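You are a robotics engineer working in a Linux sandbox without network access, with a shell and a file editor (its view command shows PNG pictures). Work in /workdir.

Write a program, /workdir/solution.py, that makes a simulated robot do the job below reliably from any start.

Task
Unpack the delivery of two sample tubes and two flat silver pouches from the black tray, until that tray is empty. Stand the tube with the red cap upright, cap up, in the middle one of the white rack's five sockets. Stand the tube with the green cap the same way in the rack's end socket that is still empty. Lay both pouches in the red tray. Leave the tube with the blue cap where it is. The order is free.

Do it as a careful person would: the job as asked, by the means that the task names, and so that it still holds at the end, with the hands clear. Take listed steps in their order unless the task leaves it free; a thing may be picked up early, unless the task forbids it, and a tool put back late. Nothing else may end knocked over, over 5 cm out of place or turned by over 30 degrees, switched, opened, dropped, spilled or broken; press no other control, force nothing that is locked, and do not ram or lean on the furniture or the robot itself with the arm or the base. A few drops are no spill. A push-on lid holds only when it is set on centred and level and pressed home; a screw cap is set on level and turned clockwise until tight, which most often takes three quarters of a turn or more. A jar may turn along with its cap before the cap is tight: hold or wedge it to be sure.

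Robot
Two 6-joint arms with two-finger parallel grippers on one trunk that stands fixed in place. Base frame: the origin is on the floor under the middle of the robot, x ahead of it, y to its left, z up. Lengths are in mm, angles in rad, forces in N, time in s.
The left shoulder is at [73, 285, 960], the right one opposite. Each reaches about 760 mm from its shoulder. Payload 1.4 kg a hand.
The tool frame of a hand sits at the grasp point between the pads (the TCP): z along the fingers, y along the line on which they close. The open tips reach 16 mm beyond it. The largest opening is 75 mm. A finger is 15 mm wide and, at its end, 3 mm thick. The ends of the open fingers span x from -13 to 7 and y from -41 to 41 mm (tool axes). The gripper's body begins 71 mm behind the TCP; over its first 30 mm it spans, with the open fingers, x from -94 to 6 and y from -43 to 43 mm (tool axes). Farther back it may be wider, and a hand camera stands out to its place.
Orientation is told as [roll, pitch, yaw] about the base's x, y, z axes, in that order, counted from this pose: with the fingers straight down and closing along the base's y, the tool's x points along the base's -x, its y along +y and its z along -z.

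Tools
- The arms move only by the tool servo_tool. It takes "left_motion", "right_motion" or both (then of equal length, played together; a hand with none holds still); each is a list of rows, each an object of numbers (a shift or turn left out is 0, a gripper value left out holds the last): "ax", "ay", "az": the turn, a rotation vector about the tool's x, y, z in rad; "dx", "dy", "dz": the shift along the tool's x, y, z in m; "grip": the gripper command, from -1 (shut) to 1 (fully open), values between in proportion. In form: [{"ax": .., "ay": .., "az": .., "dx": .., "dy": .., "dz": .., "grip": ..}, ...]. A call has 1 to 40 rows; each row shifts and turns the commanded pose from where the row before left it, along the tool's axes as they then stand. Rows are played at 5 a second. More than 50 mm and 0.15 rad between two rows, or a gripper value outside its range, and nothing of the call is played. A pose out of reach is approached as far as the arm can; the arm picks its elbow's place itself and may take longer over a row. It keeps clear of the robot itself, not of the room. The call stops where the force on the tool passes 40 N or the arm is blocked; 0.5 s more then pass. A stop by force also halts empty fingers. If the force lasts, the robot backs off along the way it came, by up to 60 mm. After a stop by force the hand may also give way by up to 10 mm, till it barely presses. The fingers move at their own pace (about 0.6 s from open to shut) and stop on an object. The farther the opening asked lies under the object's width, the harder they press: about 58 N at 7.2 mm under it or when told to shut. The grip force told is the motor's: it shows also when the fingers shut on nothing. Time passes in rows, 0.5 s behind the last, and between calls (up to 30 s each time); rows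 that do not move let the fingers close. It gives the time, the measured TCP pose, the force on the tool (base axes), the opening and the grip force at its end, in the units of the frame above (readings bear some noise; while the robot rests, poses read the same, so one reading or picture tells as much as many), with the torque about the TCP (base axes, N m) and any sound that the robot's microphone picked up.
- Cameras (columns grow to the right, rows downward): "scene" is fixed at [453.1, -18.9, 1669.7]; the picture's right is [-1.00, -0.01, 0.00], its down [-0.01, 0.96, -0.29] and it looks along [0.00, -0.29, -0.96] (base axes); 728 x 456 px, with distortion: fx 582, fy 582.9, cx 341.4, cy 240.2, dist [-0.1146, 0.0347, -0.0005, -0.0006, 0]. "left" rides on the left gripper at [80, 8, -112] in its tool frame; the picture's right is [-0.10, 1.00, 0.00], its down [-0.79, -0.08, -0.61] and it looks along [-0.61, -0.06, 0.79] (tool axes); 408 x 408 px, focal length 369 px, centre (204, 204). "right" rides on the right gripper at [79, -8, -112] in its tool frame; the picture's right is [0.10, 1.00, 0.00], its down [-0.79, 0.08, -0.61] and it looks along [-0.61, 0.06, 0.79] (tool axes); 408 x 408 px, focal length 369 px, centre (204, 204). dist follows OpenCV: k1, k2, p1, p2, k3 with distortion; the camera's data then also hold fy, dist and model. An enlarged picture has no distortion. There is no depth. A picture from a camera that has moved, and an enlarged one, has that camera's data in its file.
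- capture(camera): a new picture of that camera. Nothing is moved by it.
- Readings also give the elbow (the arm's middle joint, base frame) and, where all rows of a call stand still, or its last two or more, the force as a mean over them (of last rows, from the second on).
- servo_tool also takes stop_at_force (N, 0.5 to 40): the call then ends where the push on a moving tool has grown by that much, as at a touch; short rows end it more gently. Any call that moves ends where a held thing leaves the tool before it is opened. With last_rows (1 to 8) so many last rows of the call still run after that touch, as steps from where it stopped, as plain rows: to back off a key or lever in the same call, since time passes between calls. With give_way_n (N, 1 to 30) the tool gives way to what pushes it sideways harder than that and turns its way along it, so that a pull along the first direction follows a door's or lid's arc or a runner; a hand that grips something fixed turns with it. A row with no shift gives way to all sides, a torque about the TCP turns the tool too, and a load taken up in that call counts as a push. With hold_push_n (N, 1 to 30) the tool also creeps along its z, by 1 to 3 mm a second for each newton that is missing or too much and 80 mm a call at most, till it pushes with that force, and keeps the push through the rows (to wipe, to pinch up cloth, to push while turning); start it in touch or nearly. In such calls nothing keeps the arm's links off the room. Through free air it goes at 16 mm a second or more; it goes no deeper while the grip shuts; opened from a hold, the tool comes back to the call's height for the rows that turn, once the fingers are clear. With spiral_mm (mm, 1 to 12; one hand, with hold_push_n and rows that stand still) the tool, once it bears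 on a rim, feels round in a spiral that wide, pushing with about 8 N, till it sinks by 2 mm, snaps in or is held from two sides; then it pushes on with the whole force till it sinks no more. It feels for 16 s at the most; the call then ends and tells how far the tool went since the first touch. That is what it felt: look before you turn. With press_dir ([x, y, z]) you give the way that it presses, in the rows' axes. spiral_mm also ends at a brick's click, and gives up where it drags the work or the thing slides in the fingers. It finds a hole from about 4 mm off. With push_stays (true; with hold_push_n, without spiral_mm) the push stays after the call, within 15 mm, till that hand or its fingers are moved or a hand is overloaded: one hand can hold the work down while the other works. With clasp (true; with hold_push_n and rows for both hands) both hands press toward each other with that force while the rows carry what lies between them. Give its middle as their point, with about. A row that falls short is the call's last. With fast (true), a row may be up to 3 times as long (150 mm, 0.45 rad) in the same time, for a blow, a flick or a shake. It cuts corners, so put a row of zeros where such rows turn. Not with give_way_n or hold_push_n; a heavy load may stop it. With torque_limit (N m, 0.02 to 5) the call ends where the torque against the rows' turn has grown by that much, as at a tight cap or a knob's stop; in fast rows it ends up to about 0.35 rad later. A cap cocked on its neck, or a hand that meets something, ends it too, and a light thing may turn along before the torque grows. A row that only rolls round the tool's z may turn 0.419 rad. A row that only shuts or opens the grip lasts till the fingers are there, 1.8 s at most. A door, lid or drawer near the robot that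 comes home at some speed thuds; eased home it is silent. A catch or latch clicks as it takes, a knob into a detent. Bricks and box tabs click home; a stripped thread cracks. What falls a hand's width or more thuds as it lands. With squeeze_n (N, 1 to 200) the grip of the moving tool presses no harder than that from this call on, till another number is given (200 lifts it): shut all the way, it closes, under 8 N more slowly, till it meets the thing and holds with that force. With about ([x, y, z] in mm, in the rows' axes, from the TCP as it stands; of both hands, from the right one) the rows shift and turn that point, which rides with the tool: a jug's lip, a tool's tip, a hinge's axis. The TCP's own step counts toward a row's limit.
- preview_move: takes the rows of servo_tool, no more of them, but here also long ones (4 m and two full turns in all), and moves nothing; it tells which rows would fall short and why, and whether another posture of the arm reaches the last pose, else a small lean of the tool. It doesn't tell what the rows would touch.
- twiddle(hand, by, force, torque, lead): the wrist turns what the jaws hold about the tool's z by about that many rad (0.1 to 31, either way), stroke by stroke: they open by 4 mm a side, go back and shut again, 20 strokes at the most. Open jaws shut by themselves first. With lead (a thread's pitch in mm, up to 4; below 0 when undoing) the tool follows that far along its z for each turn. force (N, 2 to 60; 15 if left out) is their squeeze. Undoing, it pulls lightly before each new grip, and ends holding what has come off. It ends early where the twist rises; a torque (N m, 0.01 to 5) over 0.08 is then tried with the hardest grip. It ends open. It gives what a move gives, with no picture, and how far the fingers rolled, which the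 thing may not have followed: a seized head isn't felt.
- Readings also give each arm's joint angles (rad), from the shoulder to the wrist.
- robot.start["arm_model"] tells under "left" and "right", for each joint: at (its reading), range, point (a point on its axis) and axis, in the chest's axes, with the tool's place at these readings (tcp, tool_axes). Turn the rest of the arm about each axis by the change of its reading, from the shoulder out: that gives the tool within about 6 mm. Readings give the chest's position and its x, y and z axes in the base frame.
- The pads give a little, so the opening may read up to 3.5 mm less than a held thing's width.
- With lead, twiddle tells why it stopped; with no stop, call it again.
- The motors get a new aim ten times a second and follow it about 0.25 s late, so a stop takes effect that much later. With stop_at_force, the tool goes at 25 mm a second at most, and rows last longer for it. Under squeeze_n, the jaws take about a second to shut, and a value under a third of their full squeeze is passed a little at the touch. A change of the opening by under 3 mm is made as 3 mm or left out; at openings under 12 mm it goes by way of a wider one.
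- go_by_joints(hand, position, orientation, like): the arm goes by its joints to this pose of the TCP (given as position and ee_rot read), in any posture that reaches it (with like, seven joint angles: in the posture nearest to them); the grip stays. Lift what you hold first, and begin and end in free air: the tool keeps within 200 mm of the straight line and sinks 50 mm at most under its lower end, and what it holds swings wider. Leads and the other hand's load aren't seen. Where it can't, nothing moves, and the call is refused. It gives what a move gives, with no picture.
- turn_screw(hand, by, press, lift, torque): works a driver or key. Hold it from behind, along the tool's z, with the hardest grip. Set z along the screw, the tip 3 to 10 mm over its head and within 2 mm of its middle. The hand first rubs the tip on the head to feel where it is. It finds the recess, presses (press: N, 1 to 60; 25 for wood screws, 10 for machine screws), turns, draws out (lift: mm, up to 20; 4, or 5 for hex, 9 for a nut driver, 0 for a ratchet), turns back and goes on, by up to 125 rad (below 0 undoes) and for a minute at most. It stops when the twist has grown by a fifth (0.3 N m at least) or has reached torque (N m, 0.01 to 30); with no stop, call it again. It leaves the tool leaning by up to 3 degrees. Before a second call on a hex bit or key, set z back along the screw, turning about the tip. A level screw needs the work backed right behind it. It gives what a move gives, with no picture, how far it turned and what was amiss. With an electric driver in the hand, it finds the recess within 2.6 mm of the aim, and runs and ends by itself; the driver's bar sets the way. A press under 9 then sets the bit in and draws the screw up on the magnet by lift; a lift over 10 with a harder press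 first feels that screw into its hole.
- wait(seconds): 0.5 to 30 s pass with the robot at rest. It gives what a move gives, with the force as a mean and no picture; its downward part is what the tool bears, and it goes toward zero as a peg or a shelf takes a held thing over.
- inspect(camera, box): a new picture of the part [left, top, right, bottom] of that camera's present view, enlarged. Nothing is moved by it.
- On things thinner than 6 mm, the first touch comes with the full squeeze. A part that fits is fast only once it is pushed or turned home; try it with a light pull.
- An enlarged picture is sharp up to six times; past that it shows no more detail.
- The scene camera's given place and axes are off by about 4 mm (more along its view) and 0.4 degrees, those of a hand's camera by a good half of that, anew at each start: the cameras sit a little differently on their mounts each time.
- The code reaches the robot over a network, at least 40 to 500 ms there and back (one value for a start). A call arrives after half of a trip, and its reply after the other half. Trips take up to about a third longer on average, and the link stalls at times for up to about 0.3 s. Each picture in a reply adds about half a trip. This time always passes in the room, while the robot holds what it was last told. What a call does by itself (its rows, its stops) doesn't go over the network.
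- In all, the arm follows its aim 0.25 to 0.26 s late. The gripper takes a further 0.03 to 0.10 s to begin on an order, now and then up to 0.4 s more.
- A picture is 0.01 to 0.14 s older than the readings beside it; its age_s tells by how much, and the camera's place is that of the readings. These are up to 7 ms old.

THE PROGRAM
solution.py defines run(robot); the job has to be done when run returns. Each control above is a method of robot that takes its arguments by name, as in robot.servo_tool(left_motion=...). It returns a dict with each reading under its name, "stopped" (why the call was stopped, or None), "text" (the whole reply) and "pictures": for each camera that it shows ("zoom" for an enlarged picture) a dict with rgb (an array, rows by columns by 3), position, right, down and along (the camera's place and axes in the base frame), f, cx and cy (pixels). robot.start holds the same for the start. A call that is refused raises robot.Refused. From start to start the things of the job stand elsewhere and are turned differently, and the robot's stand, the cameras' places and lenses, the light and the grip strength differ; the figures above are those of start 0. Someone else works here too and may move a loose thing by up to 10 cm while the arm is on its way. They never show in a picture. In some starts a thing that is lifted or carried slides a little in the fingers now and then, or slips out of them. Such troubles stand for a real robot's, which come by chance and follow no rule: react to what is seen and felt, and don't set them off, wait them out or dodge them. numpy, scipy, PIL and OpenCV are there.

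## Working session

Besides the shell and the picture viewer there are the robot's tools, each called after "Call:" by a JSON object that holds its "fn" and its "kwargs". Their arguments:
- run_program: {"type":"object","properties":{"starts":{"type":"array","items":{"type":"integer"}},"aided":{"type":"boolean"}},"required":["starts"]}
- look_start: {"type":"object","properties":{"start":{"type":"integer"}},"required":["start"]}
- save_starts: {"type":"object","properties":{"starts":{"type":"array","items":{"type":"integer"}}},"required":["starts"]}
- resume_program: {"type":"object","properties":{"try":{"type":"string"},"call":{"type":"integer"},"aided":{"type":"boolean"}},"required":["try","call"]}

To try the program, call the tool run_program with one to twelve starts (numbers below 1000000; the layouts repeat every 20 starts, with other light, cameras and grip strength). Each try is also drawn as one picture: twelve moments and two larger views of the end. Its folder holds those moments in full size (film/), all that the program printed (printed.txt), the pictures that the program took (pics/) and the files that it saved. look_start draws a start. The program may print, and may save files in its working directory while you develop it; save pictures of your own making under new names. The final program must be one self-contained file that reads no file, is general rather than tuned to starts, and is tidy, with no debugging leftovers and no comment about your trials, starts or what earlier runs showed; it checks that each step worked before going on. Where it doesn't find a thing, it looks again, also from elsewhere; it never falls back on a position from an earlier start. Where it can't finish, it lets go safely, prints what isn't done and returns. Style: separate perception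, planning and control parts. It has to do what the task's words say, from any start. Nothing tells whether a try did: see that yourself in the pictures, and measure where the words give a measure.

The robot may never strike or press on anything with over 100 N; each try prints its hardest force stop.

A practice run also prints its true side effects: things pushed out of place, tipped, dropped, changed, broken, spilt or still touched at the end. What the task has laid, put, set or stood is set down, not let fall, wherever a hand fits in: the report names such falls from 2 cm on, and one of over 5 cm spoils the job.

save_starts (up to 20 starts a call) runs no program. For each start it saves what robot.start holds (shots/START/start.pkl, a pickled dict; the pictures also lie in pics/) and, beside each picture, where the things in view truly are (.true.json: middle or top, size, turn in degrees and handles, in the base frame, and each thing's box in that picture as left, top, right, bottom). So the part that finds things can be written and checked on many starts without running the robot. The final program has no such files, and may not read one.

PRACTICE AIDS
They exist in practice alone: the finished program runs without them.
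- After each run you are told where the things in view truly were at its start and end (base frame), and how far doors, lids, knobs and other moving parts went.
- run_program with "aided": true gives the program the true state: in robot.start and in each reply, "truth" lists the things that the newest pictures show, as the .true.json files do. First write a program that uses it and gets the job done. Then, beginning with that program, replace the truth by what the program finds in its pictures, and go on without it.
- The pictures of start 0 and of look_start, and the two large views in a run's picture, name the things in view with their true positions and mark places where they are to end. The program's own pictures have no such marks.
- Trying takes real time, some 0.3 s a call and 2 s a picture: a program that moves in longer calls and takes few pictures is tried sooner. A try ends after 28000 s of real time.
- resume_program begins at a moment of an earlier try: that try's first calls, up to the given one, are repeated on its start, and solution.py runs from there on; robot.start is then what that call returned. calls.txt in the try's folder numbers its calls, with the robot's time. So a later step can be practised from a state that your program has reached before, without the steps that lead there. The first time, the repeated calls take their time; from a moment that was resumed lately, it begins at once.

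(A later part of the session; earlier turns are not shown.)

```bash
cd /workdir && cat src/5_job.py dev/debug.py dev/lib.py dev/mont.py
```

```text
# ----------------------------------------------------------------------------
# The job
# ----------------------------------------------------------------------------

def note(*items, **named):
    pass


class Lookout:
    """Takes the pictures and keeps the places of the things."""

    def __init__(self, robot, arm):
        self.robot, self.arm = robot, arm
        self.mount = arm.reading.inverse() * View(robot.start["pictures"][arm.side]).pose
        x, y, z = arm.reach.shoulder
        self.region = (x + 200, y - 600), (x + 820, y + 450)
        self.heights = z + np.arange(-300, -40, 30)
        self.bench, self.fixtures, self.tubes, self.pouches = None, {}, {}, []

    def scene(self):
        return View(self.robot.capture(camera="scene")["pictures"]["scene"])

    def floor_under(self, point):
        for name, pose in self.fixtures.items():
            if inset(*pose.inner(point)[:2], *FIXTURES[name].half) > 0:
                return self.bench + FIXTURES[name].FLOOR
        return self.bench

    def covered(self, view, names, margin=3):
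        mask = np.zeros(view.usable.shape, bool)
        for name in names:
            if name in self.fixtures:
                mask |= view.silhouette(self.fixtures[name].outer(FIXTURES[name].hull), margin)
        return mask

    def survey(self):
        view = self.scene()
        first = self.bench is None
        if first:
            self.bench = find_bench(view, self.region, self.heights)
        found = {n: find_fixture(view, s, self.bench, self.region) for n, s in FIXTURES.items()}
        self.fixtures = {n: pose for n, pose in found.items() if pose}
        if first:
            self.bench, self.fixtures = refine_bench(view, self.fixtures)
        self.tubes = {}
        for colour in CAPS:
            tube = self.standing_tube(view, colour)
            if tube:
                self.tubes[colour] = tube
        self.pouches = find_pouches(view, self.bench + 12, self.region, self.covered(view, ["rack"]))
        note("survey", bench=self.bench, fixtures=self.fixtures, tubes=self.tubes, pouches=self.pouches)

    def standing_tube(self, view, colour):
        hidden = self.covered(view, ["red tray"]) if colour == "red" else None
        for cap in cap_blobs(view, colour, self.bench + 4 + CAP_MIDDLE, hidden)[:3]:
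            tube, share = fit_standing_tube(view, colour, np.r_[cap[:2], self.floor_under(cap)])
            note("cap", colour, tube=tube, share=share)
            if share > 0.6:
                return tube
        return None

    def glance(self, carried=None):
        """A hand picture, with its camera's pose corrected by the fixtures that it shows."""
        view = View(self.robot.capture(camera=self.arm.side)["pictures"][self.arm.side])
        mask_own_fingers(view, self.arm.opening)
        read = view.pose * self.mount.inverse()
        view.pose = self.arm.error.true(read) * self.mount
        clear = np.ones(view.usable.shape, bool)
        for tube in self.tubes.values():
            clear &= ~view.silhouette(tube.outer(TUBE.hull), 4)
        if carried is not None:
            clear &= ~view.silhouette((self.arm.error.true(read) * carried).outer(TUBE.hull), 4)
        free = {n: clear if n == "rack" else clear & ~self.covered(view, ["rack"]) for n in self.fixtures}
        good, seen = self.arm.error.update(view, read, self.mount, self.fixtures, free)
        view.pose = self.arm.error.true(read) * self.mount
        note("glance", good=good, x=self.arm.error.x[:6], r=self.arm.error.x[6:] / DEG,
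             seen={n: (round(s[1], 2), int(s[2])) for n, s in seen.items()})
        return view, self.arm.error.true(read), seen


class Job:
    def __init__(self, robot):
        self.robot = robot
        self.arm, self.idle = Arm(robot, "right"), Arm(robot, "left")
        self.lookout = Lookout(robot, self.arm)

    def folded(self, arm, heading, radius, rise):
        return hand_pose(arm.reach.shoulder + level(heading) * radius + UP * rise, heading, 8 * DEG)

    def park(self):
        self.arm.move(self.folded(self.arm, -50 * DEG, 225, 70), pace=34, opening=FULL_OPENING)

    def prepare(self):
        if self.idle.pose.p[1] < 150:
            self.idle.move(self.folded(self.idle, -65 * DEG, 240, 90))
        self.park()
        self.lookout.survey()
        rack = self.lookout.fixtures["rack"]
        heading = self.arm.reach.outward(rack.p)
        self.arm.move(hand_pose(rack.p - level(heading) * 90 + UP * 180, heading, 12 * DEG))
        self.lookout.glance()

    def least_tilt(self, points, heading=None, least=10):
        for tilt in np.arange(least, 50, 2) * DEG:
            if all(self.arm.reaches(hand_pose(p, self.arm.reach.outward(p) if heading is None else heading, tilt))
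                   for p in points):
                return tilt
        return None

    def shelve(self, colour, index):
        arm, lookout = self.arm, self.lookout
        tube, rack = lookout.tubes[colour], lookout.fixtures["rack"]
        along = np.sign(-rack.inner(lookout.tubes["blue"].p)[0]) * index * RACK.PITCH
        socket = rack.outer([along, 0, RACK.height])
        cap = tube.outer(UP * CAP_MIDDLE)
        carry = socket[2] + 14 + CAP_MIDDLE
        tilt = self.least_tilt([np.r_[cap[:2], carry], np.r_[socket[:2], carry]])
        heading = arm.reach.outward(cap)
        note("plan", tilt=tilt / DEG)
        arm.move(hand_pose(cap + UP * 55 - level(heading) * 30, heading, tilt), opening=FULL_OPENING)
        view, _, _ = lookout.glance()
        tube = lookout.standing_tube(view, colour)
        grasp = hand_pose(tube.outer(UP * CAP_MIDDLE), heading, tilt)
        arm.move(grasp.shifted(UP * 30), grasp, pace=15, opening=55)
        arm.settle(grasp)
        view, tool, _ = lookout.glance()
        tube = lookout.standing_tube(view, colour) or tube
        arm.grip(0, squeeze_n=20)
        held = arm.pose.inverse() * tube
        del lookout.tubes[colour]
        note("held", held=held)
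        arm.move(grasp.at_height(carry + 8), pace=15)
        heading = arm.reach.outward(socket)
        for back, side in ((35, 35), (0, 0), (0, 0)):
            view, tool, seen = lookout.glance(held)
            held, fit = fit_held_tube(view, colour, tool, held)
            note("held", held=held, shares=fit.shares, sd=np.sqrt(np.diag(fit.covariance)))
            if seen["rack"][1] > 0.5 and seen["rack"][2] > 30:
                socket = seen["rack"][0].outer([along, 0, RACK.height])
            hand = hand_pose(socket, heading, tilt)
            turned = swing(hand.R @ held.axis, UP) @ hand.R
            hover = Pose(socket + UP * 10 - turned @ held.p, turned)
            goal = hover.shifted(-level(heading) * back - level(heading + np.pi / 2) * side + UP * (8 if back else 0))
            if np.linalg.norm(goal.p - arm.pose.p) > 10:
                arm.move(goal, pace=20)
            if not back:
                arm.settle(goal, across=1.0)
        offset = arm.target.p - arm.pose.p
        arm.move(arm.target.shifted(-UP * 24), pace=6)
        view, tool, seen = lookout.glance(held)
        held, fit = fit_held_tube(view, colour, tool, held)
        note("in", foot=(tool * held).p, socket=socket, held=held, shares=fit.shares)
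        arm.move(arm.target.shifted(-UP * (arm.pose.outer(held.p)[2] - lookout.bench - RACK.FLOOR + 2)), pace=8)
        note("down", foot=(arm.pose * held).p)
        arm.grip(50, rows=4)
        arm.move(arm.target.shifted(UP * 60 - level(heading) * 15), pace=20)
        view, _, _ = lookout.glance()
        lookout.tubes[colour] = lookout.standing_tube(view, colour)

    def run(self):
        self.prepare()
        self.shelve("green", 2)
        self.shelve("red", 0)
        self.park()
        self.lookout.survey()


def run(robot):
    Job(robot).run()


# ---- development logging (not part of the final file) ----
import pickle, time, traceback
np.set_printoptions(precision=1, suppress=True, linewidth=250)
_log = open('log.txt', 'w')
_state = {'clock': 0, 'n': 0}
def _fmt(v):
    if isinstance(v, Pose): return f'<{v.p} yaw{v.yaw/DEG:.1f} z{np.round(v.axis*57.3,1)}>'
    if isinstance(v, dict): return '{' + ', '.join(f'{k}:{_fmt(x)}' for k, x in v.items()) + '}'
    if isinstance(v, (list, tuple)): return '(' + ', '.join(_fmt(x) for x in v) + ')'
    if isinstance(v, (float, np.floating)): return f'{v:.2f}'
    if isinstance(v, np.ndarray) and v.size and np.abs(v).max() <= 1: return str(np.round(v, 2).tolist())
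    return str(v)
def note(*items, **named):
    _log.write(f"[{_state['clock']:.0f}s #{_state['n']}] " + ' '.join([_fmt(i) for i in items] + [f'{k}={_fmt(v)}' for k, v in named.items()]) + '\n'); _log.flush()
_calls = []
class _Spy:
    def __init__(self, robot): self._r = robot; self.start = robot.start; self.Refused = robot.Refused; self.truth = robot.start.get('truth'); _calls.append(('start', {}, robot.start))
    def __getattr__(self, name):
        f = getattr(self._r, name)
        def call(**kw):
            r = f(**kw); _state['n'] += 1; _state['clock'] = r.get('clock', _state['clock'])
            _calls.append((name, kw, r))
            if r.get('truth'): self.truth = r['truth']
            return r
        return call
_play = Arm.play
def _logged_play(self, aims, openings=None, **options):
    stop = _play(self, aims, openings, **options)
    t, p = self.target, self.pose
    note('   mv', self.side[0], len(aims), 'aim', t.p, 'off', p.p - t.p, turn_vector(p.R @ t.R.T) / DEG, 'z', p.axis * 57.3, 'F', self._value('wrist_force'), 'w', self.opening, 'g', self.grip_force, stop or '',
         *[l for l in self.reply['text'].split('\n') if 'sound' in l or 'heard' in l or 'short' in l])
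    return stop
Arm.play = _logged_play
_run = run
def run(robot):
    try:
        _run(_Spy(robot))
    except Exception:
        note(traceback.format_exc()); raise
    finally:
        pickle.dump(_calls, open('calls.pkl', 'wb'))
import glob, os, pickle, json, sys, time
from PIL import Image
for _f in sorted(glob.glob('/workdir/src/*.py')): exec(compile(open(_f).read(),_f,'exec'))
np.set_printoptions(precision=2, suppress=True, linewidth=200)
def load(png):
    d=json.load(open(png[:-4]+'.json')); d['rgb']=np.array(Image.open(png).convert('RGB')); return d
def save(p,a): Image.fromarray(np.clip(a,0,255).astype('u1')).save(p)
NAMES={'tube rack':'rack','accessory tray':'black tray','tested tray':'red tray'}
def true_fix(st):
    return {NAMES[t['name']]:Pose.flat(*t['centre'][:2],740,t['yaw']*DEG) for t in json.load(open(f'/workdir/shots/{st}/pics/000_scene.true.json'))['things'] if t['name'] in NAMES}
def start(st): return pickle.load(open(f'/workdir/shots/{st}/start.pkl','rb'))
STARTS=[i for i in range(20) if i!=11]
def overlay(view,items,s=2):
    im=cv2.resize(view.rgb.clip(0,255).astype('u1'),None,fx=s,fy=s,interpolation=cv2.INTER_CUBIC)
    for shape,pose in items:
        P=pose.outer(shape.edges(pose.inner(view.pose.p))[0])
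        for u in view.project(P): cv2.circle(im,tuple((u*s-.5).round().astype(int).tolist()),1,(255,255,0),-1)
    return im
import sys
from PIL import Image, ImageDraw
out=sys.argv[1]; cols=int(sys.argv[2]); sc=float(sys.argv[3]); fs=sys.argv[4:]
ims=[Image.open(f).convert('RGB') for f in fs]
w=int(max(i.width for i in ims)*sc); h=int(max(i.height for i in ims)*sc)
W=Image.new('RGB',(w*cols,h*((len(ims)+cols-1)//cols)))
for k,(i,f) in enumerate(zip(ims,fs)):
    i=i.resize((int(i.width*sc),int(i.height*sc)),Image.LANCZOS)
    d=ImageDraw.Draw(i); d.text((3,3),'/'.join(f.split('/')[-3:]).replace('pics/','').replace('.png',''),fill=(255,255,0))
    W.paste(i,((k%cols)*w,(k//cols)*h))
W.save(out)
```

Call:
{"fn": "run_program", "kwargs": {"starts": [0,2,6,9], "aided": true}}

```text
start 0: the program ran to its end; ended at 75 s after 52 calls; force stops 0; side effects: none; picture: runs/007_start0/film.png
truly, at the start (base frame, mm): suspension tube middle [600.0, -410.0, 786.0], turned 0.0 degrees; tube rack third socket top [540.0, -300.0, 745.0], turned 0.0 degrees; suspension tube middle [480.0, -410.0, 786.0], turned 0.0 degrees; tube rack fifth socket top [620.0, -300.0, 745.0], turned 0.0 degrees; sample pouch middle [475.0, -550.0, 750.0]; tested tray middle [508.0, -150.0, 755.0], turned 94.0 degrees; sample pouch middle [605.0, -550.0, 750.0]; particle sizer power switch middle [485.0, 60.0, 820.0], turned to 7.0 degrees (shut -7.0, open 7.0); suspension tube middle [460.0, -300.0, 787.0], turned 0.0 degrees; waste hose middle [405.0, 66.0, 641.0]; tube rack middle [540.0, -300.0, 760.0], turned 0.0 degrees; accessory tray middle [540.0, -500.0, 754.0], turned 0.0 degrees; supply hose middle [382.0, 175.0, 609.0]
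truly, at the end (base frame, mm): suspension tube middle [579.0, -301.0, 787.0], turned 14.0 degrees; tube rack third socket top [539.0, -300.0, 745.0], turned 0.0 degrees; suspension tube middle [621.0, -299.0, 787.0], turned 15.0 degrees; tube rack fifth socket top [619.0, -300.0, 745.0], turned 0.0 degrees; sample pouch middle [475.0, -550.0, 750.0]; tested tray middle [508.0, -150.0, 755.0], turned 94.0 degrees; sample pouch middle [605.0, -550.0, 750.0]; particle sizer power switch middle [485.0, 60.0, 820.0], turned to 7.0 degrees (shut -7.0, open 7.0); suspension tube middle [460.0, -300.0, 787.0], turned 0.0 degrees; waste hose middle [405.0, 66.0, 641.0]; accessory tray middle [540.0, -500.0, 754.0], turned 0.0 degrees
truly, parts that move: particle sizer power switch turns from -7 (shut) to 7 (open) degrees: 7 at the start, 7 to 7 on the way, 7 at the end

start 2: the program crashed; ended at 49 s after 34 calls; force stops 0; side effects: none; picture: runs/007_start2/film.png
truly, at the start (base frame, mm): suspension tube middle [550.0, -410.0, 786.0], turned 0.0 degrees; tube rack third socket top [490.0, -300.0, 745.0], turned 0.0 degrees; suspension tube middle [430.0, -410.0, 786.0], turned 0.0 degrees; tube rack fifth socket top [570.0, -300.0, 745.0], turned 0.0 degrees; sample pouch middle [425.0, -550.0, 750.0]; tested tray middle [520.0, -143.0, 755.0], turned -10.0 degrees; sample pouch middle [555.0, -550.0, 750.0]; particle sizer power switch middle [435.0, 60.0, 820.0], turned to 7.0 degrees (shut -7.0, open 7.0); suspension tube middle [410.0, -300.0, 787.0], turned 0.0 degrees; waste hose middle [355.0, 66.0, 641.0]; accessory tray middle [490.0, -500.0, 754.0], turned 0.0 degrees; tube rack middle [490.0, -300.0, 760.0], turned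 0.0 degrees; supply hose middle [332.0, 175.0, 609.0]; particle sizer bath lid middle [471.0, 188.0, 1197.0], turned to -0.0 degrees (shut 0.0, open 95.0)
truly, at the end (base frame, mm): suspension tube middle [550.0, -410.0, 786.0], turned 0.0 degrees; tube rack third socket top [490.0, -300.0, 745.0], turned 0.0 degrees; suspension tube middle [704.0, -308.0, 751.0], turned 86.0 degrees; tube rack fifth socket top [570.0, -300.0, 745.0], turned 0.0 degrees; sample pouch middle [425.0, -550.0, 750.0]; tested tray middle [520.0, -143.0, 755.0], turned -10.0 degrees; sample pouch middle [555.0, -550.0, 750.0]; tube rack middle [490.0, -300.0, 760.0], turned 0.0 degrees; accessory tray middle [490.0, -500.0, 754.0], turned 0.0 degrees; suspension tube middle [410.0, -300.0, 787.0], turned 0.0 degrees; particle sizer power switch middle [435.0, 60.0, 820.0], turned to 7.0 degrees (shut -7.0, open 7.0); particle sizer bath lid middle [471.0, 188.0, 1197.0], turned to -0.0 degrees (shut 0.0, open 95.0); computer mouse middle [570.0, -780.0, 759.0], turned -70.0 degrees; waste hose middle [355.0, 66.0, 641.0]; supply hose middle [332.0, 175.0, 609.0]
truly, parts that move: particle sizer power switch turns from -7 (shut) to 7 (open) degrees: 7 at the start, 7 to 7 on the way, 7 at the end; particle sizer bath lid turns from 0 (shut) to 95 (open) degrees: -0 at the start, -0 to -0 on the way, -0 at the end
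Traceback (most recent call last):
  File "solution.py", line 1094, in run
    _run(_Spy(robot))
    ~~~~^^^^^^^^^^^^^
  File "solution.py", line 1055, in run
    Job(robot).run()
    ~~~~~~~~~~~~~~^^
  File "solution.py", line 1049, in run
    self.shelve("red", 0)
    ~~~~~~~~~~~^^^^^^^^^^
  File "solution.py", line 1007, in shelve
    view, _, _ = lookout.glance()
                 ~~~~~~~~~~~~~~^^
  File "solution.py", line 956, in glance
    clear &= ~view.silhouette(tube.outer(TUBE.hull), 4)
                              ^^^^^^^^^^
AttributeError: 'NoneType' object has no attribute 'outer'

start 6: the program crashed; ended at 44 s after 34 calls; force stops 0; side effects: none; picture: runs/007_start6/film.png
truly, at the start (base frame, mm): suspension tube middle [550.0, -460.0, 786.0], turned 0.0 degrees; tube rack third socket top [490.0, -350.0, 745.0], turned 0.0 degrees; suspension tube middle [430.0, -460.0, 786.0], turned 0.0 degrees; tube rack fifth socket top [570.0, -350.0, 745.0], turned 0.0 degrees; sample pouch middle [425.0, -600.0, 750.0]; tested tray middle [461.0, -185.0, 755.0], turned -178.0 degrees; sample pouch middle [555.0, -600.0, 750.0]; particle sizer cell door middle [369.0, 372.0, 962.0], turned to -0.0 degrees (shut 0.0, open 100.0); suspension tube middle [410.0, -350.0, 787.0], turned 0.0 degrees; particle sizer run key middle [352.0, 96.0, 925.0], slid to -0.0 (shut 0.0, open 3.0); tube rack middle [490.0, -350.0, 760.0], turned 0.0 degrees; particle sizer bath lid middle [471.0, 138.0, 1197.0], turned to -0.0 degrees (shut 0.0, open 95.0); particle sizer drain key middle [352.0, 55.0, 925.0], slid to -0.0 (shut 0.0, open 3.0); accessory tray middle [490.0, -550.0, 754.0], turned 0.0 degrees; particle sizer power switch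 middle [435.0, 10.0, 820.0], turned to 7.0 degrees (shut -7.0, open 7.0)
truly, at the end (base frame, mm): suspension tube middle [550.0, -460.0, 786.0], turned 0.0 degrees; tube rack third socket top [487.0, -349.0, 745.0], turned 0.0 degrees; suspension tube middle [655.0, -351.0, 751.0], turned 90.0 degrees; tube rack fifth socket top [567.0, -349.0, 745.0], turned 0.0 degrees; sample pouch middle [425.0, -600.0, 750.0]; tested tray middle [461.0, -185.0, 755.0], turned -178.0 degrees; sample pouch middle [555.0, -600.0, 750.0]; particle sizer cell door middle [369.0, 372.0, 962.0], turned to -0.0 degrees (shut 0.0, open 100.0); tube rack middle [487.0, -349.0, 760.0], turned 0.0 degrees; suspension tube middle [408.0, -348.0, 787.0], turned 0.0 degrees; accessory tray middle [490.0, -550.0, 754.0], turned 0.0 degrees; particle sizer run key middle [352.0, 96.0, 925.0], slid to -0.0 (shut 0.0, open 3.0); particle sizer bath lid middle [471.0, 138.0, 1197.0], turned to -0.0 degrees (shut 0.0, open 95.0); particle sizer drain key middle [352.0, 55.0, 925.0], slid to -0.0 (shut 0.0, open 3.0); computer mouse middle [570.0, -830.0, 759.0], turned -70.0 degrees; particle sizer power switch middle [435.0, 10.0, 820.0], turned to 7.0 degrees (shut -7.0, open 7.0)
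truly, parts that move: particle sizer cell door turns from 0 (shut) to 100 (open) degrees: -0 at the start, -0 to -0 on the way, -0 at the end; particle sizer run key slides from 0 (shut) to 3 (open) mm: -0 at the start, -0 to -0 on the way, -0 at the end; particle sizer bath lid turns from 0 (shut) to 95 (open) degrees: -0 at the start, -0 to -0 on the way, -0 at the end; particle sizer drain key slides from 0 (shut) to 3 (open) mm: -0 at the start, -0 to -0 on the way, -0 at the end; particle sizer power switch turns from -7 (shut) to 7 (open) degrees: 7 at the start, 7 to 7 on the way, 7 at the end
Traceback (most recent call last):
  File "solution.py", line 1094, in run
    _run(_Spy(robot))
    ~~~~^^^^^^^^^^^^^
  File "solution.py", line 1055, in run
    Job(robot).run()
    ~~~~~~~~~~~~~~^^
  File "solution.py", line 1049, in run
    self.shelve("red", 0)
    ~~~~~~~~~~~^^^^^^^^^^
  File "solution.py", line 1007, in shelve
    view, _, _ = lookout.glance()
                 ~~~~~~~~~~~~~~^^
  File "solution.py", line 956, in glance
    clear &= ~view.silhouette(tube.outer(TUBE.hull), 4)
                              ^^^^^^^^^^
AttributeError: 'NoneType' object has no attribute 'outer'

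start 9: the program crashed; ended at 44 s after 31 calls; force stops 0; side effects: none; picture: runs/007_start9/film.png
truly, at the start (base frame, mm): suspension tube middle [600.0, -360.0, 786.0], turned 0.0 degrees; tube rack third socket top [540.0, -250.0, 745.0], turned 0.0 degrees; suspension tube middle [480.0, -360.0, 786.0], turned 0.0 degrees; tube rack fifth socket top [620.0, -250.0, 745.0], turned 0.0 degrees; sample pouch middle [475.0, -500.0, 750.0]; tested tray middle [476.0, -104.0, 755.0], turned 90.0 degrees; sample pouch middle [605.0, -500.0, 750.0]; suspension tube middle [460.0, -250.0, 787.0], turned 0.0 degrees; particle sizer power switch middle [485.0, 110.0, 820.0], turned to 7.0 degrees (shut -7.0, open 7.0); tube rack middle [540.0, -250.0, 760.0], turned 0.0 degrees; accessory tray middle [540.0, -450.0, 754.0], turned 0.0 degrees; waste hose middle [405.0, 116.0, 641.0]; particle sizer bath lid middle [521.0, 238.0, 1197.0], turned to -0.0 degrees (shut 0.0, open 95.0); supply hose middle [382.0, 225.0, 609.0]
truly, at the end (base frame, mm): suspension tube middle [599.0, -364.0, 786.0], turned -1.0 degrees; tube rack third socket top [542.0, -242.0, 745.0], turned 4.0 degrees; suspension tube middle [608.0, -313.0, 775.0], turned 12.0 degrees; tube rack fifth socket top [621.0, -237.0, 745.0], turned 4.0 degrees; sample pouch middle [475.0, -500.0, 750.0]; tested tray middle [476.0, -104.0, 755.0], turned 90.0 degrees; sample pouch middle [605.0, -500.0, 750.0]; accessory tray middle [540.0, -450.0, 754.0], turned 0.0 degrees; suspension tube middle [462.0, -247.0, 787.0], turned 4.0 degrees; tube rack middle [542.0, -242.0, 760.0], turned 4.0 degrees; computer mouse middle [620.0, -730.0, 759.0], turned -70.0 degrees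; particle sizer power switch middle [485.0, 110.0, 820.0], turned to 7.0 degrees (shut -7.0, open 7.0); particle sizer bath lid middle [521.0, 238.0, 1197.0], turned to -0.0 degrees (shut 0.0, open 95.0); waste hose middle [405.0, 116.0, 641.0]
truly, parts that move: particle sizer power switch turns from -7 (shut) to 7 (open) degrees: 7 at the start, 7 to 7 on the way, 7 at the end; particle sizer bath lid turns from 0 (shut) to 95 (open) degrees: -0 at the start, -0 to -0 on the way, -0 at the end
Traceback (most recent call last):
  File "solution.py", line 1094, in run
    _run(_Spy(robot))
    ~~~~^^^^^^^^^^^^^
  File "solution.py", line 1055, in run
    Job(robot).run()
    ~~~~~~~~~~~~~~^^
  File "solution.py", line 1049, in run
    self.shelve("red", 0)
    ~~~~~~~~~~~^^^^^^^^^^
  File "solution.py", line 1007, in shelve
    view, _, _ = lookout.glance()
                 ~~~~~~~~~~~~~~^^
  File "solution.py", line 956, in glance
    clear &= ~view.silhouette(tube.outer(TUBE.hull), 4)
                              ^^^^^^^^^^
AttributeError: 'NoneType' object has no attribute 'outer'
```

```bash
cd /workdir && cut -c1-260 runs/007_start0/log.txt
```

```text
[3s #1]    mv l 13 aim [ 161.4   82.4 1009.3] off [ 3.4 -2.  -1. ] [0.05, -0.16, 0.51] z [  3.6  -7.1 -56.7] F (1.20, -2.80, 2.30) w 75.00 g 0.00 
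[6s #2]    mv r 11 aim [ 204.6 -472.5  989.3] off [-1.7  1.5 -3.2] [0.86, 0.73, 0.32] z [  4.4  -5.2 -56.9] F (0.70, 0.80, -1.20) w 75.00 g 0.10 
[6s #3] cap red tube=<[ 606.4 -414.2  749.7] yaw0.0 z[ 0.   0.  57.3]> share=1.00
[6s #3] cap green tube=<[ 486.3 -415.   749.7] yaw0.0 z[ 0.   0.  57.3]> share=1.00
[6s #3] cap blue tube=<[ 466.4 -305.   750.6] yaw0.0 z[ 0.   0.  57.3]> share=1.00
[6s #3] survey bench=745.65 fixtures={black tray:<[ 548.2 -505.7  745.7] yaw0.1 z[ 0.   0.  57.3]>, red tray:<[ 514.2 -155.5  745.7] yaw-85.5 z[ 0.   0.  57.3]>, rack:<[ 546.3 -305.4  745.7] yaw0.2 z[ 0.   0.  57.3]>} tubes={red:<[ 606.4 -414.2  749.7] yaw0.0 
[12s #4]    mv r 12 aim [ 456.3 -304.5  925.7] off [-0.7 -0.4  2. ] [0.17, -0.09, -0.42] z [ 12.   -0.1 -56. ] F (-2.80, -0.80, 0.00) w 75.00 g 0.10 
[12s #5] glance good=True x=[ 7.1 -6.2  3.9 -3.4 -2.7 -0.3] r=[ 1.5 -2.8 -1.7] seen={black tray:(1.00, 47), red tray:(0.88, 33), rack:(0.93, 233)}
[12s #5] plan tilt=26.00
[15s #6]    mv r 5 aim [ 457.4 -407.2  884.2] off [-1.4 -0.  -3.6] [-0.22, 0.77, 0.05] z [ 23.6  -6.7 -51.8] F (4.50, -1.70, 0.40) w 75.00 g 0.10 
[15s #7] glance good=True x=[ 5.9 -6.3  6.6 -4.4 -2.9 -0.4] r=[ 1.1 -2.5 -1.7] seen={black tray:(1.00, 51), red tray:(0.00, 0), rack:(0.60, 183)}
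[15s #7] cap green tube=<[ 484.5 -414.8  749.9] yaw0.0 z[ 0.   0.  57.3]> share=0.78
[17s #8]    mv r 8 aim [ 484.5 -414.8  829.4] off [ 1.  -0.2  5.6] [-0.07, -0.22, 0.27] z [ 24.5  -6.5 -51.4] F (-0.80, -0.50, 1.40) w 55.00 g 0.00 
[18s #9]    mv r 2 aim [ 483.5 -414.6  823.7] off [ 1.5 -0.3  5.3] [-0.17, -0.31, 0.29] z [ 24.3  -6.6 -51.5] F (0.40, 0.10, 2.10) w 55.00 g 0.10 
[18s #10] glance good=True x=[ 5.8 -7.5  7.3 -4.7 -2.8 -0.1] r=[ 1.  -2.5 -1.7] seen={black tray:(1.00, 36), red tray:(0.00, 0), rack:(0.53, 91)}
[18s #10] cap green tube=<[ 484.  -415.3  749.4] yaw0.0 z[ 0.   0.  57.3]> share=0.64
[22s #11]    mv r 4 aim [ 483.8 -415.9  824.2] off [ 1.2 -0.4  5. ] [-0.22, -0.29, 0.09] z [ 24.3  -6.7 -51.4] F (0.10, 0.50, 1.80) w 21.20 g 16.40 
[22s #11] held held=<[36.3  0.9 71.1] yaw163.0 z[-25.2  -0.1 -51.4]>
[24s #12]    mv r 6 aim [ 484.5 -414.8  887.2] off [-3.2  0.4 -8.3] [ 0.3  1.  -0.2] z [ 23.3  -6.4 -52. ] F (3.20, -1.90, -1.30) w 21.20 g 16.20 
[24s #13] glance good=True x=[ 5.1 -6.2  7.5 -4.8 -3.  -0.1] r=[ 1.  -2.3 -1.6] seen={black tray:(1.00, 63), red tray:(0.00, 0), rack:(0.52, 154)}
[24s #13] held held=<[30.9  2.6 72.2] yaw163.4 z[-21.3  -0.5 -53.2]> shares=[1.0, 0.73] sd=[0.61, 0.4, 0.89, 0.01, 0.01]
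[27s #14]    mv r 8 aim [ 593.2 -343.8  882.2] off [-0.2 -1.5  2.7] [0.02, -0.09, -0.52] z [ 21.4  -0.8 -53.2] F (-4.50, 0.30, -1.10) w 21.20 g 15.90 
[27s #15] glance good=True x=[ 3.8 -5.8  7.4 -5.1 -2.5  0.1] r=[ 1.2 -2.1 -1.7] seen={black tray:(1.00, 22), red tray:(0.00, 0), rack:(0.76, 99)}
[27s #15] held held=<[31.4  3.  71.4] yaw163.4 z[-21.3  -0.4 -53.2]> shares=[1.0, 0.66] sd=[0.8 0.4 1.1 0.  0. ]
[29s #16]    mv r 5 aim [ 629.3 -308.   873.7] off [-10.5  -5.7  -2.7] [0.  1.4 0.2] z [ 20.1  -0.4 -53.7] F (0.90, -0.20, 0.30) w 21.20 g 16.60  right hand out of reach, approached as far as the arm can: row 4 (row 4: the arm can't take that pose from this po
[29s #17]    mv r 2 aim [ 639.8 -302.3  876.3] off [-11.6 -10.9   3. ] [0.02, -0.06, 0.13] z [ 22.7  -0.6 -52.6] F (-3.20, -0.10, 1.80) w 21.20 g 17.10  right hand out of reach, approached as far as the arm can: row 1 (row 1: the arm can't take that pose from 
[30s #18]    mv r 2 aim [ 640.9 -297.1  870.7] off [-21.6 -13.1  -8.7] [0.2 1.7 0.1] z [ 19.7  -0.3 -53.8] F (1.90, -0.10, 0.30) w 21.20 g 16.60  right hand out of reach, approached as far as the arm can: row 1 (row 1: the arm can't take that pose from this po
[31s #19]    mv r 3 aim [ 650.8 -294.9  882.4] off [-19.4 -14.8   7. ] [ 0.1 -1.1  0.2] z [ 23.9  -0.6 -52.1] F (-3.90, 0.20, 1.40) w 21.20 g 16.70  right hand out of reach, approached as far as the arm can: row 2 (row 2: the arm can't take that pose from this
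[32s #20]    mv r 3 aim [ 648.7 -293.3  866.7] off [-29.6 -15.4  -3.4] [0.02, 0.68, 0.35] z [ 19.7  -0.5 -53.8] F (-0.80, -0.20, -0.10) w 21.20 g 16.50  right hand out of reach, approached as far as the arm can: row 2 (row 2: the arm can't take that pose from 
[33s #21]    mv r 2 aim [ 658.9 -292.6  877.1] off [-36.9 -15.1 -14.1] [-0.   1.8  0.3] z [ 20.3  -0.6 -53.6] F (3.20, -0.20, -2.80) w 21.20 g 16.30  right hand out of reach, approached as far as the arm can: row 1 (row 1: the arm can't take that pose from thi
[33s #22] glance good=True x=[ 5.4 -3.8  7.  -5.6 -2.9  0.2] r=[ 1.2 -2.2 -1.8] seen={black tray:(1.00, 22), red tray:(0.00, 0), rack:(0.99, 38)}
[33s #22] held held=<[37.1  3.3 66.7] yaw163.0 z[-24.   -0.5 -52. ]> shares=[1.0, 0.63] sd=[0.67, 0.33, 0.94, 0.01, 0.01]
[35s #23]    mv r 4 aim [ 631.5 -308.6  871.8] off [-12.6 -10.4  25. ] [ 0.2 -6.3  0.3] z [ 29.5  -0.3 -49.1] F (-10.30, 2.50, 1.20) w 21.20 g 16.50 
[36s #24]    mv r 3 aim [ 644.1 -298.2  846.8] off [-28.9 -17.   12.5] [-0.  -1.2  0. ] z [ 19.3  -1.  -53.9] F (2.70, -1.20, 5.10) w 21.20 g 16.50 
[38s #25]    mv r 3 aim [ 660.4 -291.6  859.3] off [-32.2 -15.2  -0.3] [-0.26, -0.16, 0.23] z [ 23.   -0.8 -52.5] F (-8.80, 0.00, -1.10) w 21.20 g 16.70 
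[39s #26]    mv r 6 aim [ 660.4 -291.6  835.3] off [-31.2 -15.8   5.8] [-0.28, -0.61, 0.12] z [ 23.4  -0.8 -52.3] F (-0.90, 0.10, 1.50) w 21.20 g 16.80 
[39s #27] glance good=True x=[ 5.2 -3.5  6.2 -5.5 -2.7 -0.2] r=[ 1.3 -2.1 -1.7] seen={black tray:(1.00, 22), red tray:(0.00, 0), rack:(0.96, 46)}
[39s #27] in foot=[ 616.7 -304.9  766.5] socket=[ 625.7 -305.8  785.7] held=<[41.4  2.5 63. ] yaw162.8 z[-25.9  -0.3 -51.1]> shares=[1.0, 0.48]
[41s #28]    mv r 4 aim [ 659.9 -291.1  817.2] off [-29.9 -15.5  12.7] [-0.29, -0.96, 0.11] z [ 23.7  -0.9 -52.2] F (-0.80, -0.90, 3.90) w 21.20 g 16.70 
[41s #28] down foot=[ 618.3 -305.   755.4]
[43s #29]    mv r 5 aim [ 659.9 -291.1  817.2] off [-30.1 -15.4   6.4] [-0.17, -0.62, 0.16] z [ 23.3  -0.7 -52.3] F (0.20, 0.00, 2.60) w 49.80 g 0.00 
[44s #30]    mv r 5 aim [ 644.9 -291.   877.2] off [-33.4 -15.1 -13.2] [-0.12, 0.87, 0.27] z [ 22.   -0.6 -52.9] F (2.60, -0.10, -1.10) w 49.80 g 0.00 
[44s #31] glance good=True x=[ 4.1 -3.3  5.6 -5.6 -2.6 -0.1] r=[ 1.3 -2.1 -1.8] seen={black tray:(1.00, 25), red tray:(1.00, 4), rack:(0.80, 98)}
[44s #31] cap green tube=<[ 627.4 -304.4  751. ] yaw0.0 z[ 0.   0.  57.3]> share=1.00
[44s #31] plan tilt=22.00
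[47s #32]    mv r 6 aim [ 577.  -408.   884.2] off [-32.5 -15.7  -7.7] [0.03, 0.77, -0.28] z [ 20.3  -4.5 -53.4] F (5.60, -1.70, -0.30) w 74.80 g 0.10 
[47s #33] glance good=True x=[ 3.9 -5.4  5.5 -6.3 -2.2  0. ] r=[ 1.4 -2.3 -1.6] seen={black tray:(1.00, 45), red tray:(0.00, 0), rack:(0.81, 21)}
[47s #33] cap red tube=<[ 604.4 -415.6  750. ] yaw0.0 z[ 0.   0.  57.3]> share=0.94
[50s #34]    mv r 7 aim [ 604.4 -415.6  829.5] off [-31.  -16.    3.3] [-0.26, -0.39, -0.12] z [ 21.4  -4.7 -53. ] F (-3.50, 0.30, 1.00) w 54.00 g 0.00 
[51s #35]    mv r 3 aim [ 635.3 -399.6  826.2] off [-31.2 -16.6   3.1] [-0.06, -0.25, 0.63] z [ 20.9  -3.9 -53.2] F (-8.20, 2.10, -0.40) w 54.00 g 0.00 
[51s #36] glance good=True x=[ 4.  -5.8  4.9 -6.2 -2.2  0. ] r=[ 1.4 -2.4 -1.5] seen={black tray:(1.00, 34), red tray:(0.00, 0), rack:(1.00, 10)}
[51s #36] cap red tube=<[ 605.  -415.1  749.5] yaw0.0 z[ 0.   0.  57.3]> share=0.84
[54s #37]    mv r 4 aim [ 635.4 -400.   825.7] off [-31.4 -16.6   3.2] [0.04, -0.28, 0.15] z [ 21.   -4.  -53.2] F (-4.40, 0.00, -0.10) w 21.30 g 16.30 
[54s #37] held held=<[29.   1.2 73.9] yaw167.5 z[-21.4   0.3 -53.2]>
[56s #38]    mv r 7 aim [ 604.4 -415.6  887.2] off [-30.2 -14.3 -10.9] [0.1, 0.92, -0.07] z [ 20.1  -4.3 -53.5] F (5.60, -0.90, 0.20) w 21.30 g 16.70 
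[56s #39] glance good=True x=[ 4.  -4.7  4.9 -6.1 -2.2 -0. ] r=[ 1.4 -2.4 -1.6] seen={black tray:(1.00, 49), red tray:(0.00, 0), rack:(0.60, 20)}
[56s #39] held held=<[24.8  0.7 74.4] yaw168.0 z[-18.    0.9 -54.4]> shares=[1.0, 0.81] sd=[0.63, 0.36, 0.92, 0.01, 0.01]
[59s #40]    mv r 8 aim [ 511.1 -341.9  882.1] off [-32.4 -16.3  -7.9] [-0.1  1.1 -0.2] z [ 17.    0.4 -54.7] F (5.50, -0.60, -0.50) w 21.30 g 17.20 
[59s #41] glance good=True x=[ 4.4 -7.3  5.9 -5.4 -2.4 -0.4] r=[ 1.6 -2.1 -1.7] seen={black tray:(1.00, 22), red tray:(0.88, 25), rack:(0.68, 118)}
[59s #41] held held=<[35.2  0.9 66.4] yaw167.6 z[-22.7   0.8 -52.6]> shares=[1.0, 0.55] sd=[0.63, 0.35, 0.89, 0.01, 0.02]
[61s #42]    mv r 5 aim [ 552.1 -307.5  870.6] off [-35.7 -16.8  -0.7] [0.25, 0.39, 0.17] z [ 22.4   0.8 -52.7] F (-3.20, 0.10, 0.40) w 21.30 g 16.60 
[62s #43]    mv r 3 aim [ 587.9 -290.7  871.2] off [-33.  -16.1   0.5] [0.03, 0.0, 0.57] z [ 23.1   0.4 -52.4] F (-5.40, -0.30, 0.00) w 21.30 g 16.70 
[62s #44] glance good=True x=[ 4.2 -4.7  6.7 -5.8 -2.4 -0. ] r=[ 1.3 -2.2 -1.8] seen={black tray:(1.00, 36), red tray:(0.97, 14), rack:(1.00, 68)}
[62s #44] held held=<[35.7  0.7 66. ] yaw167.6 z[-22.8   1.  -52.5]> shares=[1.0, 0.65] sd=[0.65, 0.32, 0.9, 0.01, 0.01]
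[64s #45]    mv r 6 aim [ 588.2 -288.1  847.8] off [-26.5 -16.   16.3] [-0.1 -1.5  0.5] z [ 24.6   0.6 -51.8] F (0.60, -1.10, 5.50) w 21.20 g 17.00 
[64s #46] glance good=True x=[ 4.2 -4.6  7.4 -6.  -2.4  0.3] r=[ 1.3 -2.3 -1.9] seen={black tray:(1.00, 34), red tray:(0.91, 12), rack:(0.99, 70)}
[64s #46] in foot=[ 552.6 -301.8  790.3] socket=[ 546.4 -305.9  785.7] held=<[40.4  1.3 63.1] yaw167.2 z[-26.    0.7 -51.1]> shares=[1.0, 0.56]
[67s #47]    mv r 7 aim [ 588.5 -288.   806.7] off [  8.3 -16.   53.3] [ -0.1 -10.3   0.4] z [ 32.3   0.5 -47.3] F (-0.40, -1.10, 11.30) w 21.20 g 17.10 
[67s #47] down foot=[ 598.9 -301.8  785.1]
[69s #48]    mv r 5 aim [ 588.5 -288.   806.7] off [-27.3 -16.8   4.6] [-0.3 -1.1  0.2] z [ 24.2   0.3 -51.9] F (-3.60, 0.70, 0.30) w 49.70 g 0.10 
[70s #49]    mv r 5 aim [ 573.5 -287.8  866.7] off [-33.  -17.2 -10.5] [-0.3  1.2  0.2] z [ 22.1   0.3 -52.8] F (1.00, -0.10, -2.00) w 49.70 g 0.10 
[70s #50] glance good=True x=[ 4.  -4.5  6.9 -6.1 -2.4  0.6] r=[ 1.4 -2.2 -1.9] seen={black tray:(1.00, 30), red tray:(0.79, 19), rack:(0.95, 166)}
[70s #50] cap red tube=<[ 583. -306.  751.] yaw0.0 z[ 0.   0.  57.3]> share=0.82
[74s #51]    mv r 15 aim [ 204.6 -472.5  989.3] off [-31.9 -14.4  -3.2] [0.15, 0.25, -0.01] z [  4.9  -6.  -56.8] F (-0.90, 2.00, -1.90) w 74.70 g 0.10 
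[74s #52] cap red tube=<[ 585.1 -305.4  750.6] yaw0.0 z[ 0.   0.  57.3]> share=1.00
[74s #52] cap green tube=<[ 627.3 -304.   750.6] yaw0.0 z[ 0.   0.  57.3]> share=1.00
[74s #52] cap blue tube=<[ 466.1 -304.9  750.6] yaw0.0 z[ 0.   0.  57.3]> share=1.00
[74s #52] survey bench=745.65 fixtures={black tray:<[ 548.2 -505.7  745.7] yaw0.1 z[ 0.   0.  57.3]>, red tray:<[ 514.2 -155.5  745.7] yaw-85.5 z[ 0.   0.  57.3]>, rack:<[ 545.8 -305.4  745.7] yaw0.1 z[ 0.   0.  57.3]>} tubes={red:<[ 585.1 -305.4  750.6] yaw0.
```

```bash
cd /workdir && cut -c1-240 runs/007_start2/log.txt | sed -n 8,48p; ls runs/007_start2/pics | head -40
```

```text
[12s #5] glance good=True x=[-0.1 -3.8  2.4 -0.1 -1.7 -0.6] r=[0.5 2.1 2.8] seen={black tray:(1.00, 46), red tray:(1.00, 41), rack:(0.97, 273)}
[12s #5] plan tilt=10.00
[15s #6]    mv r 6 aim [ 405.2 -402.8  880.9] off [-1.   1.2  2.7] [-0.16, -0.0, 0.06] z [  9.5  -3.  -56.4] F (-2.80, 1.80, 1.50) w 75.00 g 0.10 
[15s #7] glance good=True x=[ 1.8 -0.1  4.3  2.2 -2.2 -1.3] r=[0.2 2.3 2.6] seen={black tray:(0.99, 65), red tray:(0.00, 0), rack:(0.75, 146)}
[15s #7] cap green tube=<[ 432.7 -412.4  746.8] yaw0.0 z[ 0.   0.  57.3]> share=0.78
[18s #8]    mv r 8 aim [ 432.7 -412.4  826.3] off [1.4 0.6 4.3] [-0.37, -0.51, 0.2] z [ 10.1  -3.2 -56.3] F (-0.30, 0.20, 3.00) w 54.90 g 0.00 
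[19s #9]    mv r 2 aim [ 431.3 -413.   822.1] off [ 1.2 -0.5  4. ] [-0.49, -0.5, 0.02] z [  9.5  -3.  -56.4] F (-0.20, 0.30, 1.00) w 54.90 g 0.10 
[19s #10] glance good=True x=[ 1.8  0.3  3.9  2.3 -2.2 -1.4] r=[0.3 2.3 2.6] seen={black tray:(1.00, 30), red tray:(0.00, 0), rack:(0.54, 61)}
[19s #10] cap green tube=<[ 431.7 -412.4  747.2] yaw0.0 z[ 0.   0.  57.3]> share=0.74
[23s #11]    mv r 4 aim [ 431.1 -412.6  821.6] off [ 1.1 -0.5  3.6] [-0.52, -0.61, 0.13] z [  9.6  -3.  -56.4] F (0.10, -0.10, 0.60) w 21.00 g 16.10 
[23s #11] held held=<[14.4  0.7 76.7] yaw163.1 z[-10.1  -0.1 -56.4]>
[25s #12]    mv r 6 aim [ 432.7 -412.4  883.9] off [-3.6  1.4 -8.6] [ 0.3  1.2 -0. ] z [  8.4  -2.6 -56.6] F (0.60, 0.00, -1.20) w 21.00 g 16.20 
[25s #13] glance good=True x=[ 1.6  0.2  3.5  2.1 -2.2 -1.3] r=[0.2 2.5 2.6] seen={black tray:(1.00, 46), red tray:(0.00, 0), rack:(0.63, 171)}
[25s #13] held held=<[11.5  4.9 75.1] yaw163.1 z[ -7.4  -0.8 -56.8]> shares=[1.0, 0.8] sd=[0.8 0.4 1.1 0.  0. ]
[28s #14]    mv r 9 aim [ 540.8 -340.   876.5] off [ 0.2 -2.2  3.7] [0.07, -0.55, -0.48] z [  7.9  -0.9 -56.7] F (-9.00, 0.40, -1.40) w 21.00 g 16.70 
[28s #15] glance good=True x=[ 3.2 -3.3  4.1  3.9 -2.3 -1.5] r=[0.3 2.7 2.8] seen={black tray:(1.00, 23), red tray:(1.00, 13), rack:(0.87, 136)}
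[28s #15] held held=<[11.5  5.2 75.6] yaw163.1 z[ -7.5  -1.  -56.8]> shares=[1.0, 0.8] sd=[0.73, 0.33, 1.0, 0.01, 0.01]
[30s #16]    mv r 5 aim [ 575.8 -305.3  868.9] off [ 4.2 -3.6 11.9] [ 0.2 -2.7 -0. ] z [ 10.1  -0.8 -56.4] F (-5.00, -1.50, 1.90) w 21.00 g 16.90  right hand out of reach, approached as far as the arm can: row 4 (row 4: the arm can't take t
[31s #17]    mv r 2 aim [ 571.6 -301.7  857. ] off [ 4.7 -4.7  6.5] [ 0.3 -3.2  0.1] z [  8.1  -0.9 -56.7] F (-6.40, -1.40, 0.20) w 21.00 g 16.60 
[32s #18]    mv r 2 aim [ 571.1 -300.6  862.4] off [ 6.  -5.8  2.2] [ 0.4 -4.1  0.2] z [  8.4  -0.9 -56.7] F (-5.90, -0.70, 1.30) w 21.00 g 16.70  right hand out of reach, approached as far as the arm can: row 1 (row 1: the arm can't take t
[33s #19]    mv r 2 aim [ 569.8 -299.5  866.7] off [ 6.3 -5.1 -3.8] [ 0.3 -4.6  0.6] z [  8.   -1.1 -56.7] F (-0.50, -1.40, 2.40) w 21.00 g 16.70  right hand out of reach, approached as far as the arm can: row 1 (row 1: joint 4 at its end (
[34s #20]    mv r 2 aim [ 569.5 -300.2  872.7] off [ 5.5 -4.3 -9.5] [ 0.1 -5.   0.6] z [  7.9  -1.1 -56.7] F (5.70, 0.30, 0.60) w 21.00 g 16.50  right hand out of reach, approached as far as the arm can: row 1 (row 1: the arm can't take tha
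[35s #21]    mv r 2 aim [ 570.3 -301.   878.4] off [  6.4  -3.6 -15.1] [-0.  -5.6  0.7] z [  8.1  -1.1 -56.7] F (-1.20, -0.90, 1.40) w 21.00 g 16.40  right hand out of reach, approached as far as the arm can: row 1 (row 1: the arm can't tak
[35s #22] glance good=True x=[-0.2 -5.6 -0.1  4.7 -1.  -1.7] r=[0.3 2.3 3. ] seen={black tray:(1.00, 28), red tray:(0.50, 20), rack:(0.82, 71)}
[35s #22] held held=<[ 3.8  6.9 76.7] yaw163.2 z[ -2.3  -1.6 -57.2]> shares=[0.82, 0.62] sd=[0.9 0.3 1.2 0.  0. ]
[36s #23]    mv r 3 aim [ 575.6 -306.2  869.4] off [-3.1  0.6 -9.9] [ 0.6 -6.3 -0.1] z [  8.6  -1.  -56.6] F (-0.50, -1.00, -0.60) w 21.00 g 16.50  right hand out of reach, approached as far as the arm can: row 1 (row 1: the arm can't take 
[37s #24]    mv r 3 aim [ 578.6 -306.9  879.3] off [ -6.4   1.  -20.1] [  1.2 -12.4  -0.3] z [  8.4  -1.1 -56.7] F (-3.90, -1.00, 0.00) w 21.00 g 17.00  right hand out of reach, approached as far as the arm can: row 1 (row 1: the arm can't 
[38s #25]    mv r 3 aim [ 582.  -307.2  889.5] off [ -9.8   1.3 -30.3] [  1.8 -18.5  -0.4] z [  8.4  -1.1 -56.7] F (-4.90, -0.40, 0.60) w 21.00 g 16.20  right hand out of reach, approached as far as the arm can: row 1 (row 1: the arm can't 
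[39s #26]    mv r 3 aim [ 585.4 -307.6  899.7] off [-13.1   1.8 -40.5] [  2.3 -24.6  -0.6] z [  8.4  -1.1 -56.7] F (-4.20, -0.50, -0.30) w 21.00 g 16.60  right hand out of reach, approached as far as the arm can: row 1 (row 1: the arm can't
[41s #27]    mv r 6 aim [ 585.4 -307.6  875.7] off [-11.8   2.1 -18.1] [  2.3 -24.9  -0.6] z [  8.6  -1.1 -56.6] F (-5.30, -0.60, 4.60) w 21.00 g 16.40  right hand out of reach, approached as far as the arm can: row 4 (row 4: the arm can't 
[41s #28] glance good=True x=[-3.1 -5.8 -0.8  4.6 -0.4 -2.1] r=[0.4 2.4 2.8] seen={black tray:(0.96, 28), red tray:(1.00, 20), rack:(0.92, 81)}
[41s #28] in foot=[ 569.4 -299.8  783.4] socket=[ 575.  -301.5  782.4] held=<[13.1  7.  73.5] yaw163.0 z[ -7.8  -2.2 -56.7]> shares=[1.0, 0.55]
[42s #29]    mv r 7 aim [ 582.6 -307.1  838.2] off [-29.9   1.9  -5.9] [  2.2 -19.   -0.7] z [  2.6  -1.3 -57.2] F (-1.90, -0.90, 2.70) w 21.00 g 16.80  right hand out of reach, approached as far as the arm can: row 4 (row 4: the arm can't 
[42s #29] down foot=[ 542.9 -299.9  758.1]
[44s #30]    mv r 5 aim [ 582.6 -307.1  838.2] off [-15.3   1.8  -8.1] [  2.3 -22.4  -0.7] z [  6.1  -1.2 -57. ] F (-1.00, 0.60, 1.10) w 49.80 g 0.00  heard: thud
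[46s #31]    mv r 5 aim [ 567.6 -307.   898.2] off [-38.4   0.3 -28.2] [  2.2 -21.2  -0.8] z [  4.9  -1.3 -57.1] F (7.10, 0.20, 1.50) w 49.80 g 0.00 
[46s #32] glance good=True x=[ 2.6 -4.7 -2.1  5.4 -0.4 -5.8] r=[0.4 1.8 2.8] seen={black tray:(1.00, 24), red tray:(1.00, 30), rack:(0.95, 161)}
[46s #32] cap green tube=<[ 602.9 -304.8  747.4] yaw0.0 z[ 0.   0.  57.3]> share=0.40
[46s #32] plan tilt=10.00
[48s #33]    mv r 7 aim [ 525.1 -404.7  880.9] off [-29.3   3.3 -48.6] [  2.3 -20.8  -0.6] z [ 29.1  -0.2 -49.4] F (4.80, -1.70, -1.60) w 74.80 g 0.10 
[48s #34] Traceback (most recent call last):
000_left.json
000_left.png
000_right.json
000_right.png
000_scene.json
000_scene.png
004_scene.json
004_scene.png
007_right.json
007_right.png
009_right.json
009_right.png
013_right.json
013_right.png
017_right.json
017_right.png
019_right.json
019_right.png
028_right.json
028_right.png
035_right.json
035_right.png
040_right.json
040_right.png
042_right.json
042_right.png
```

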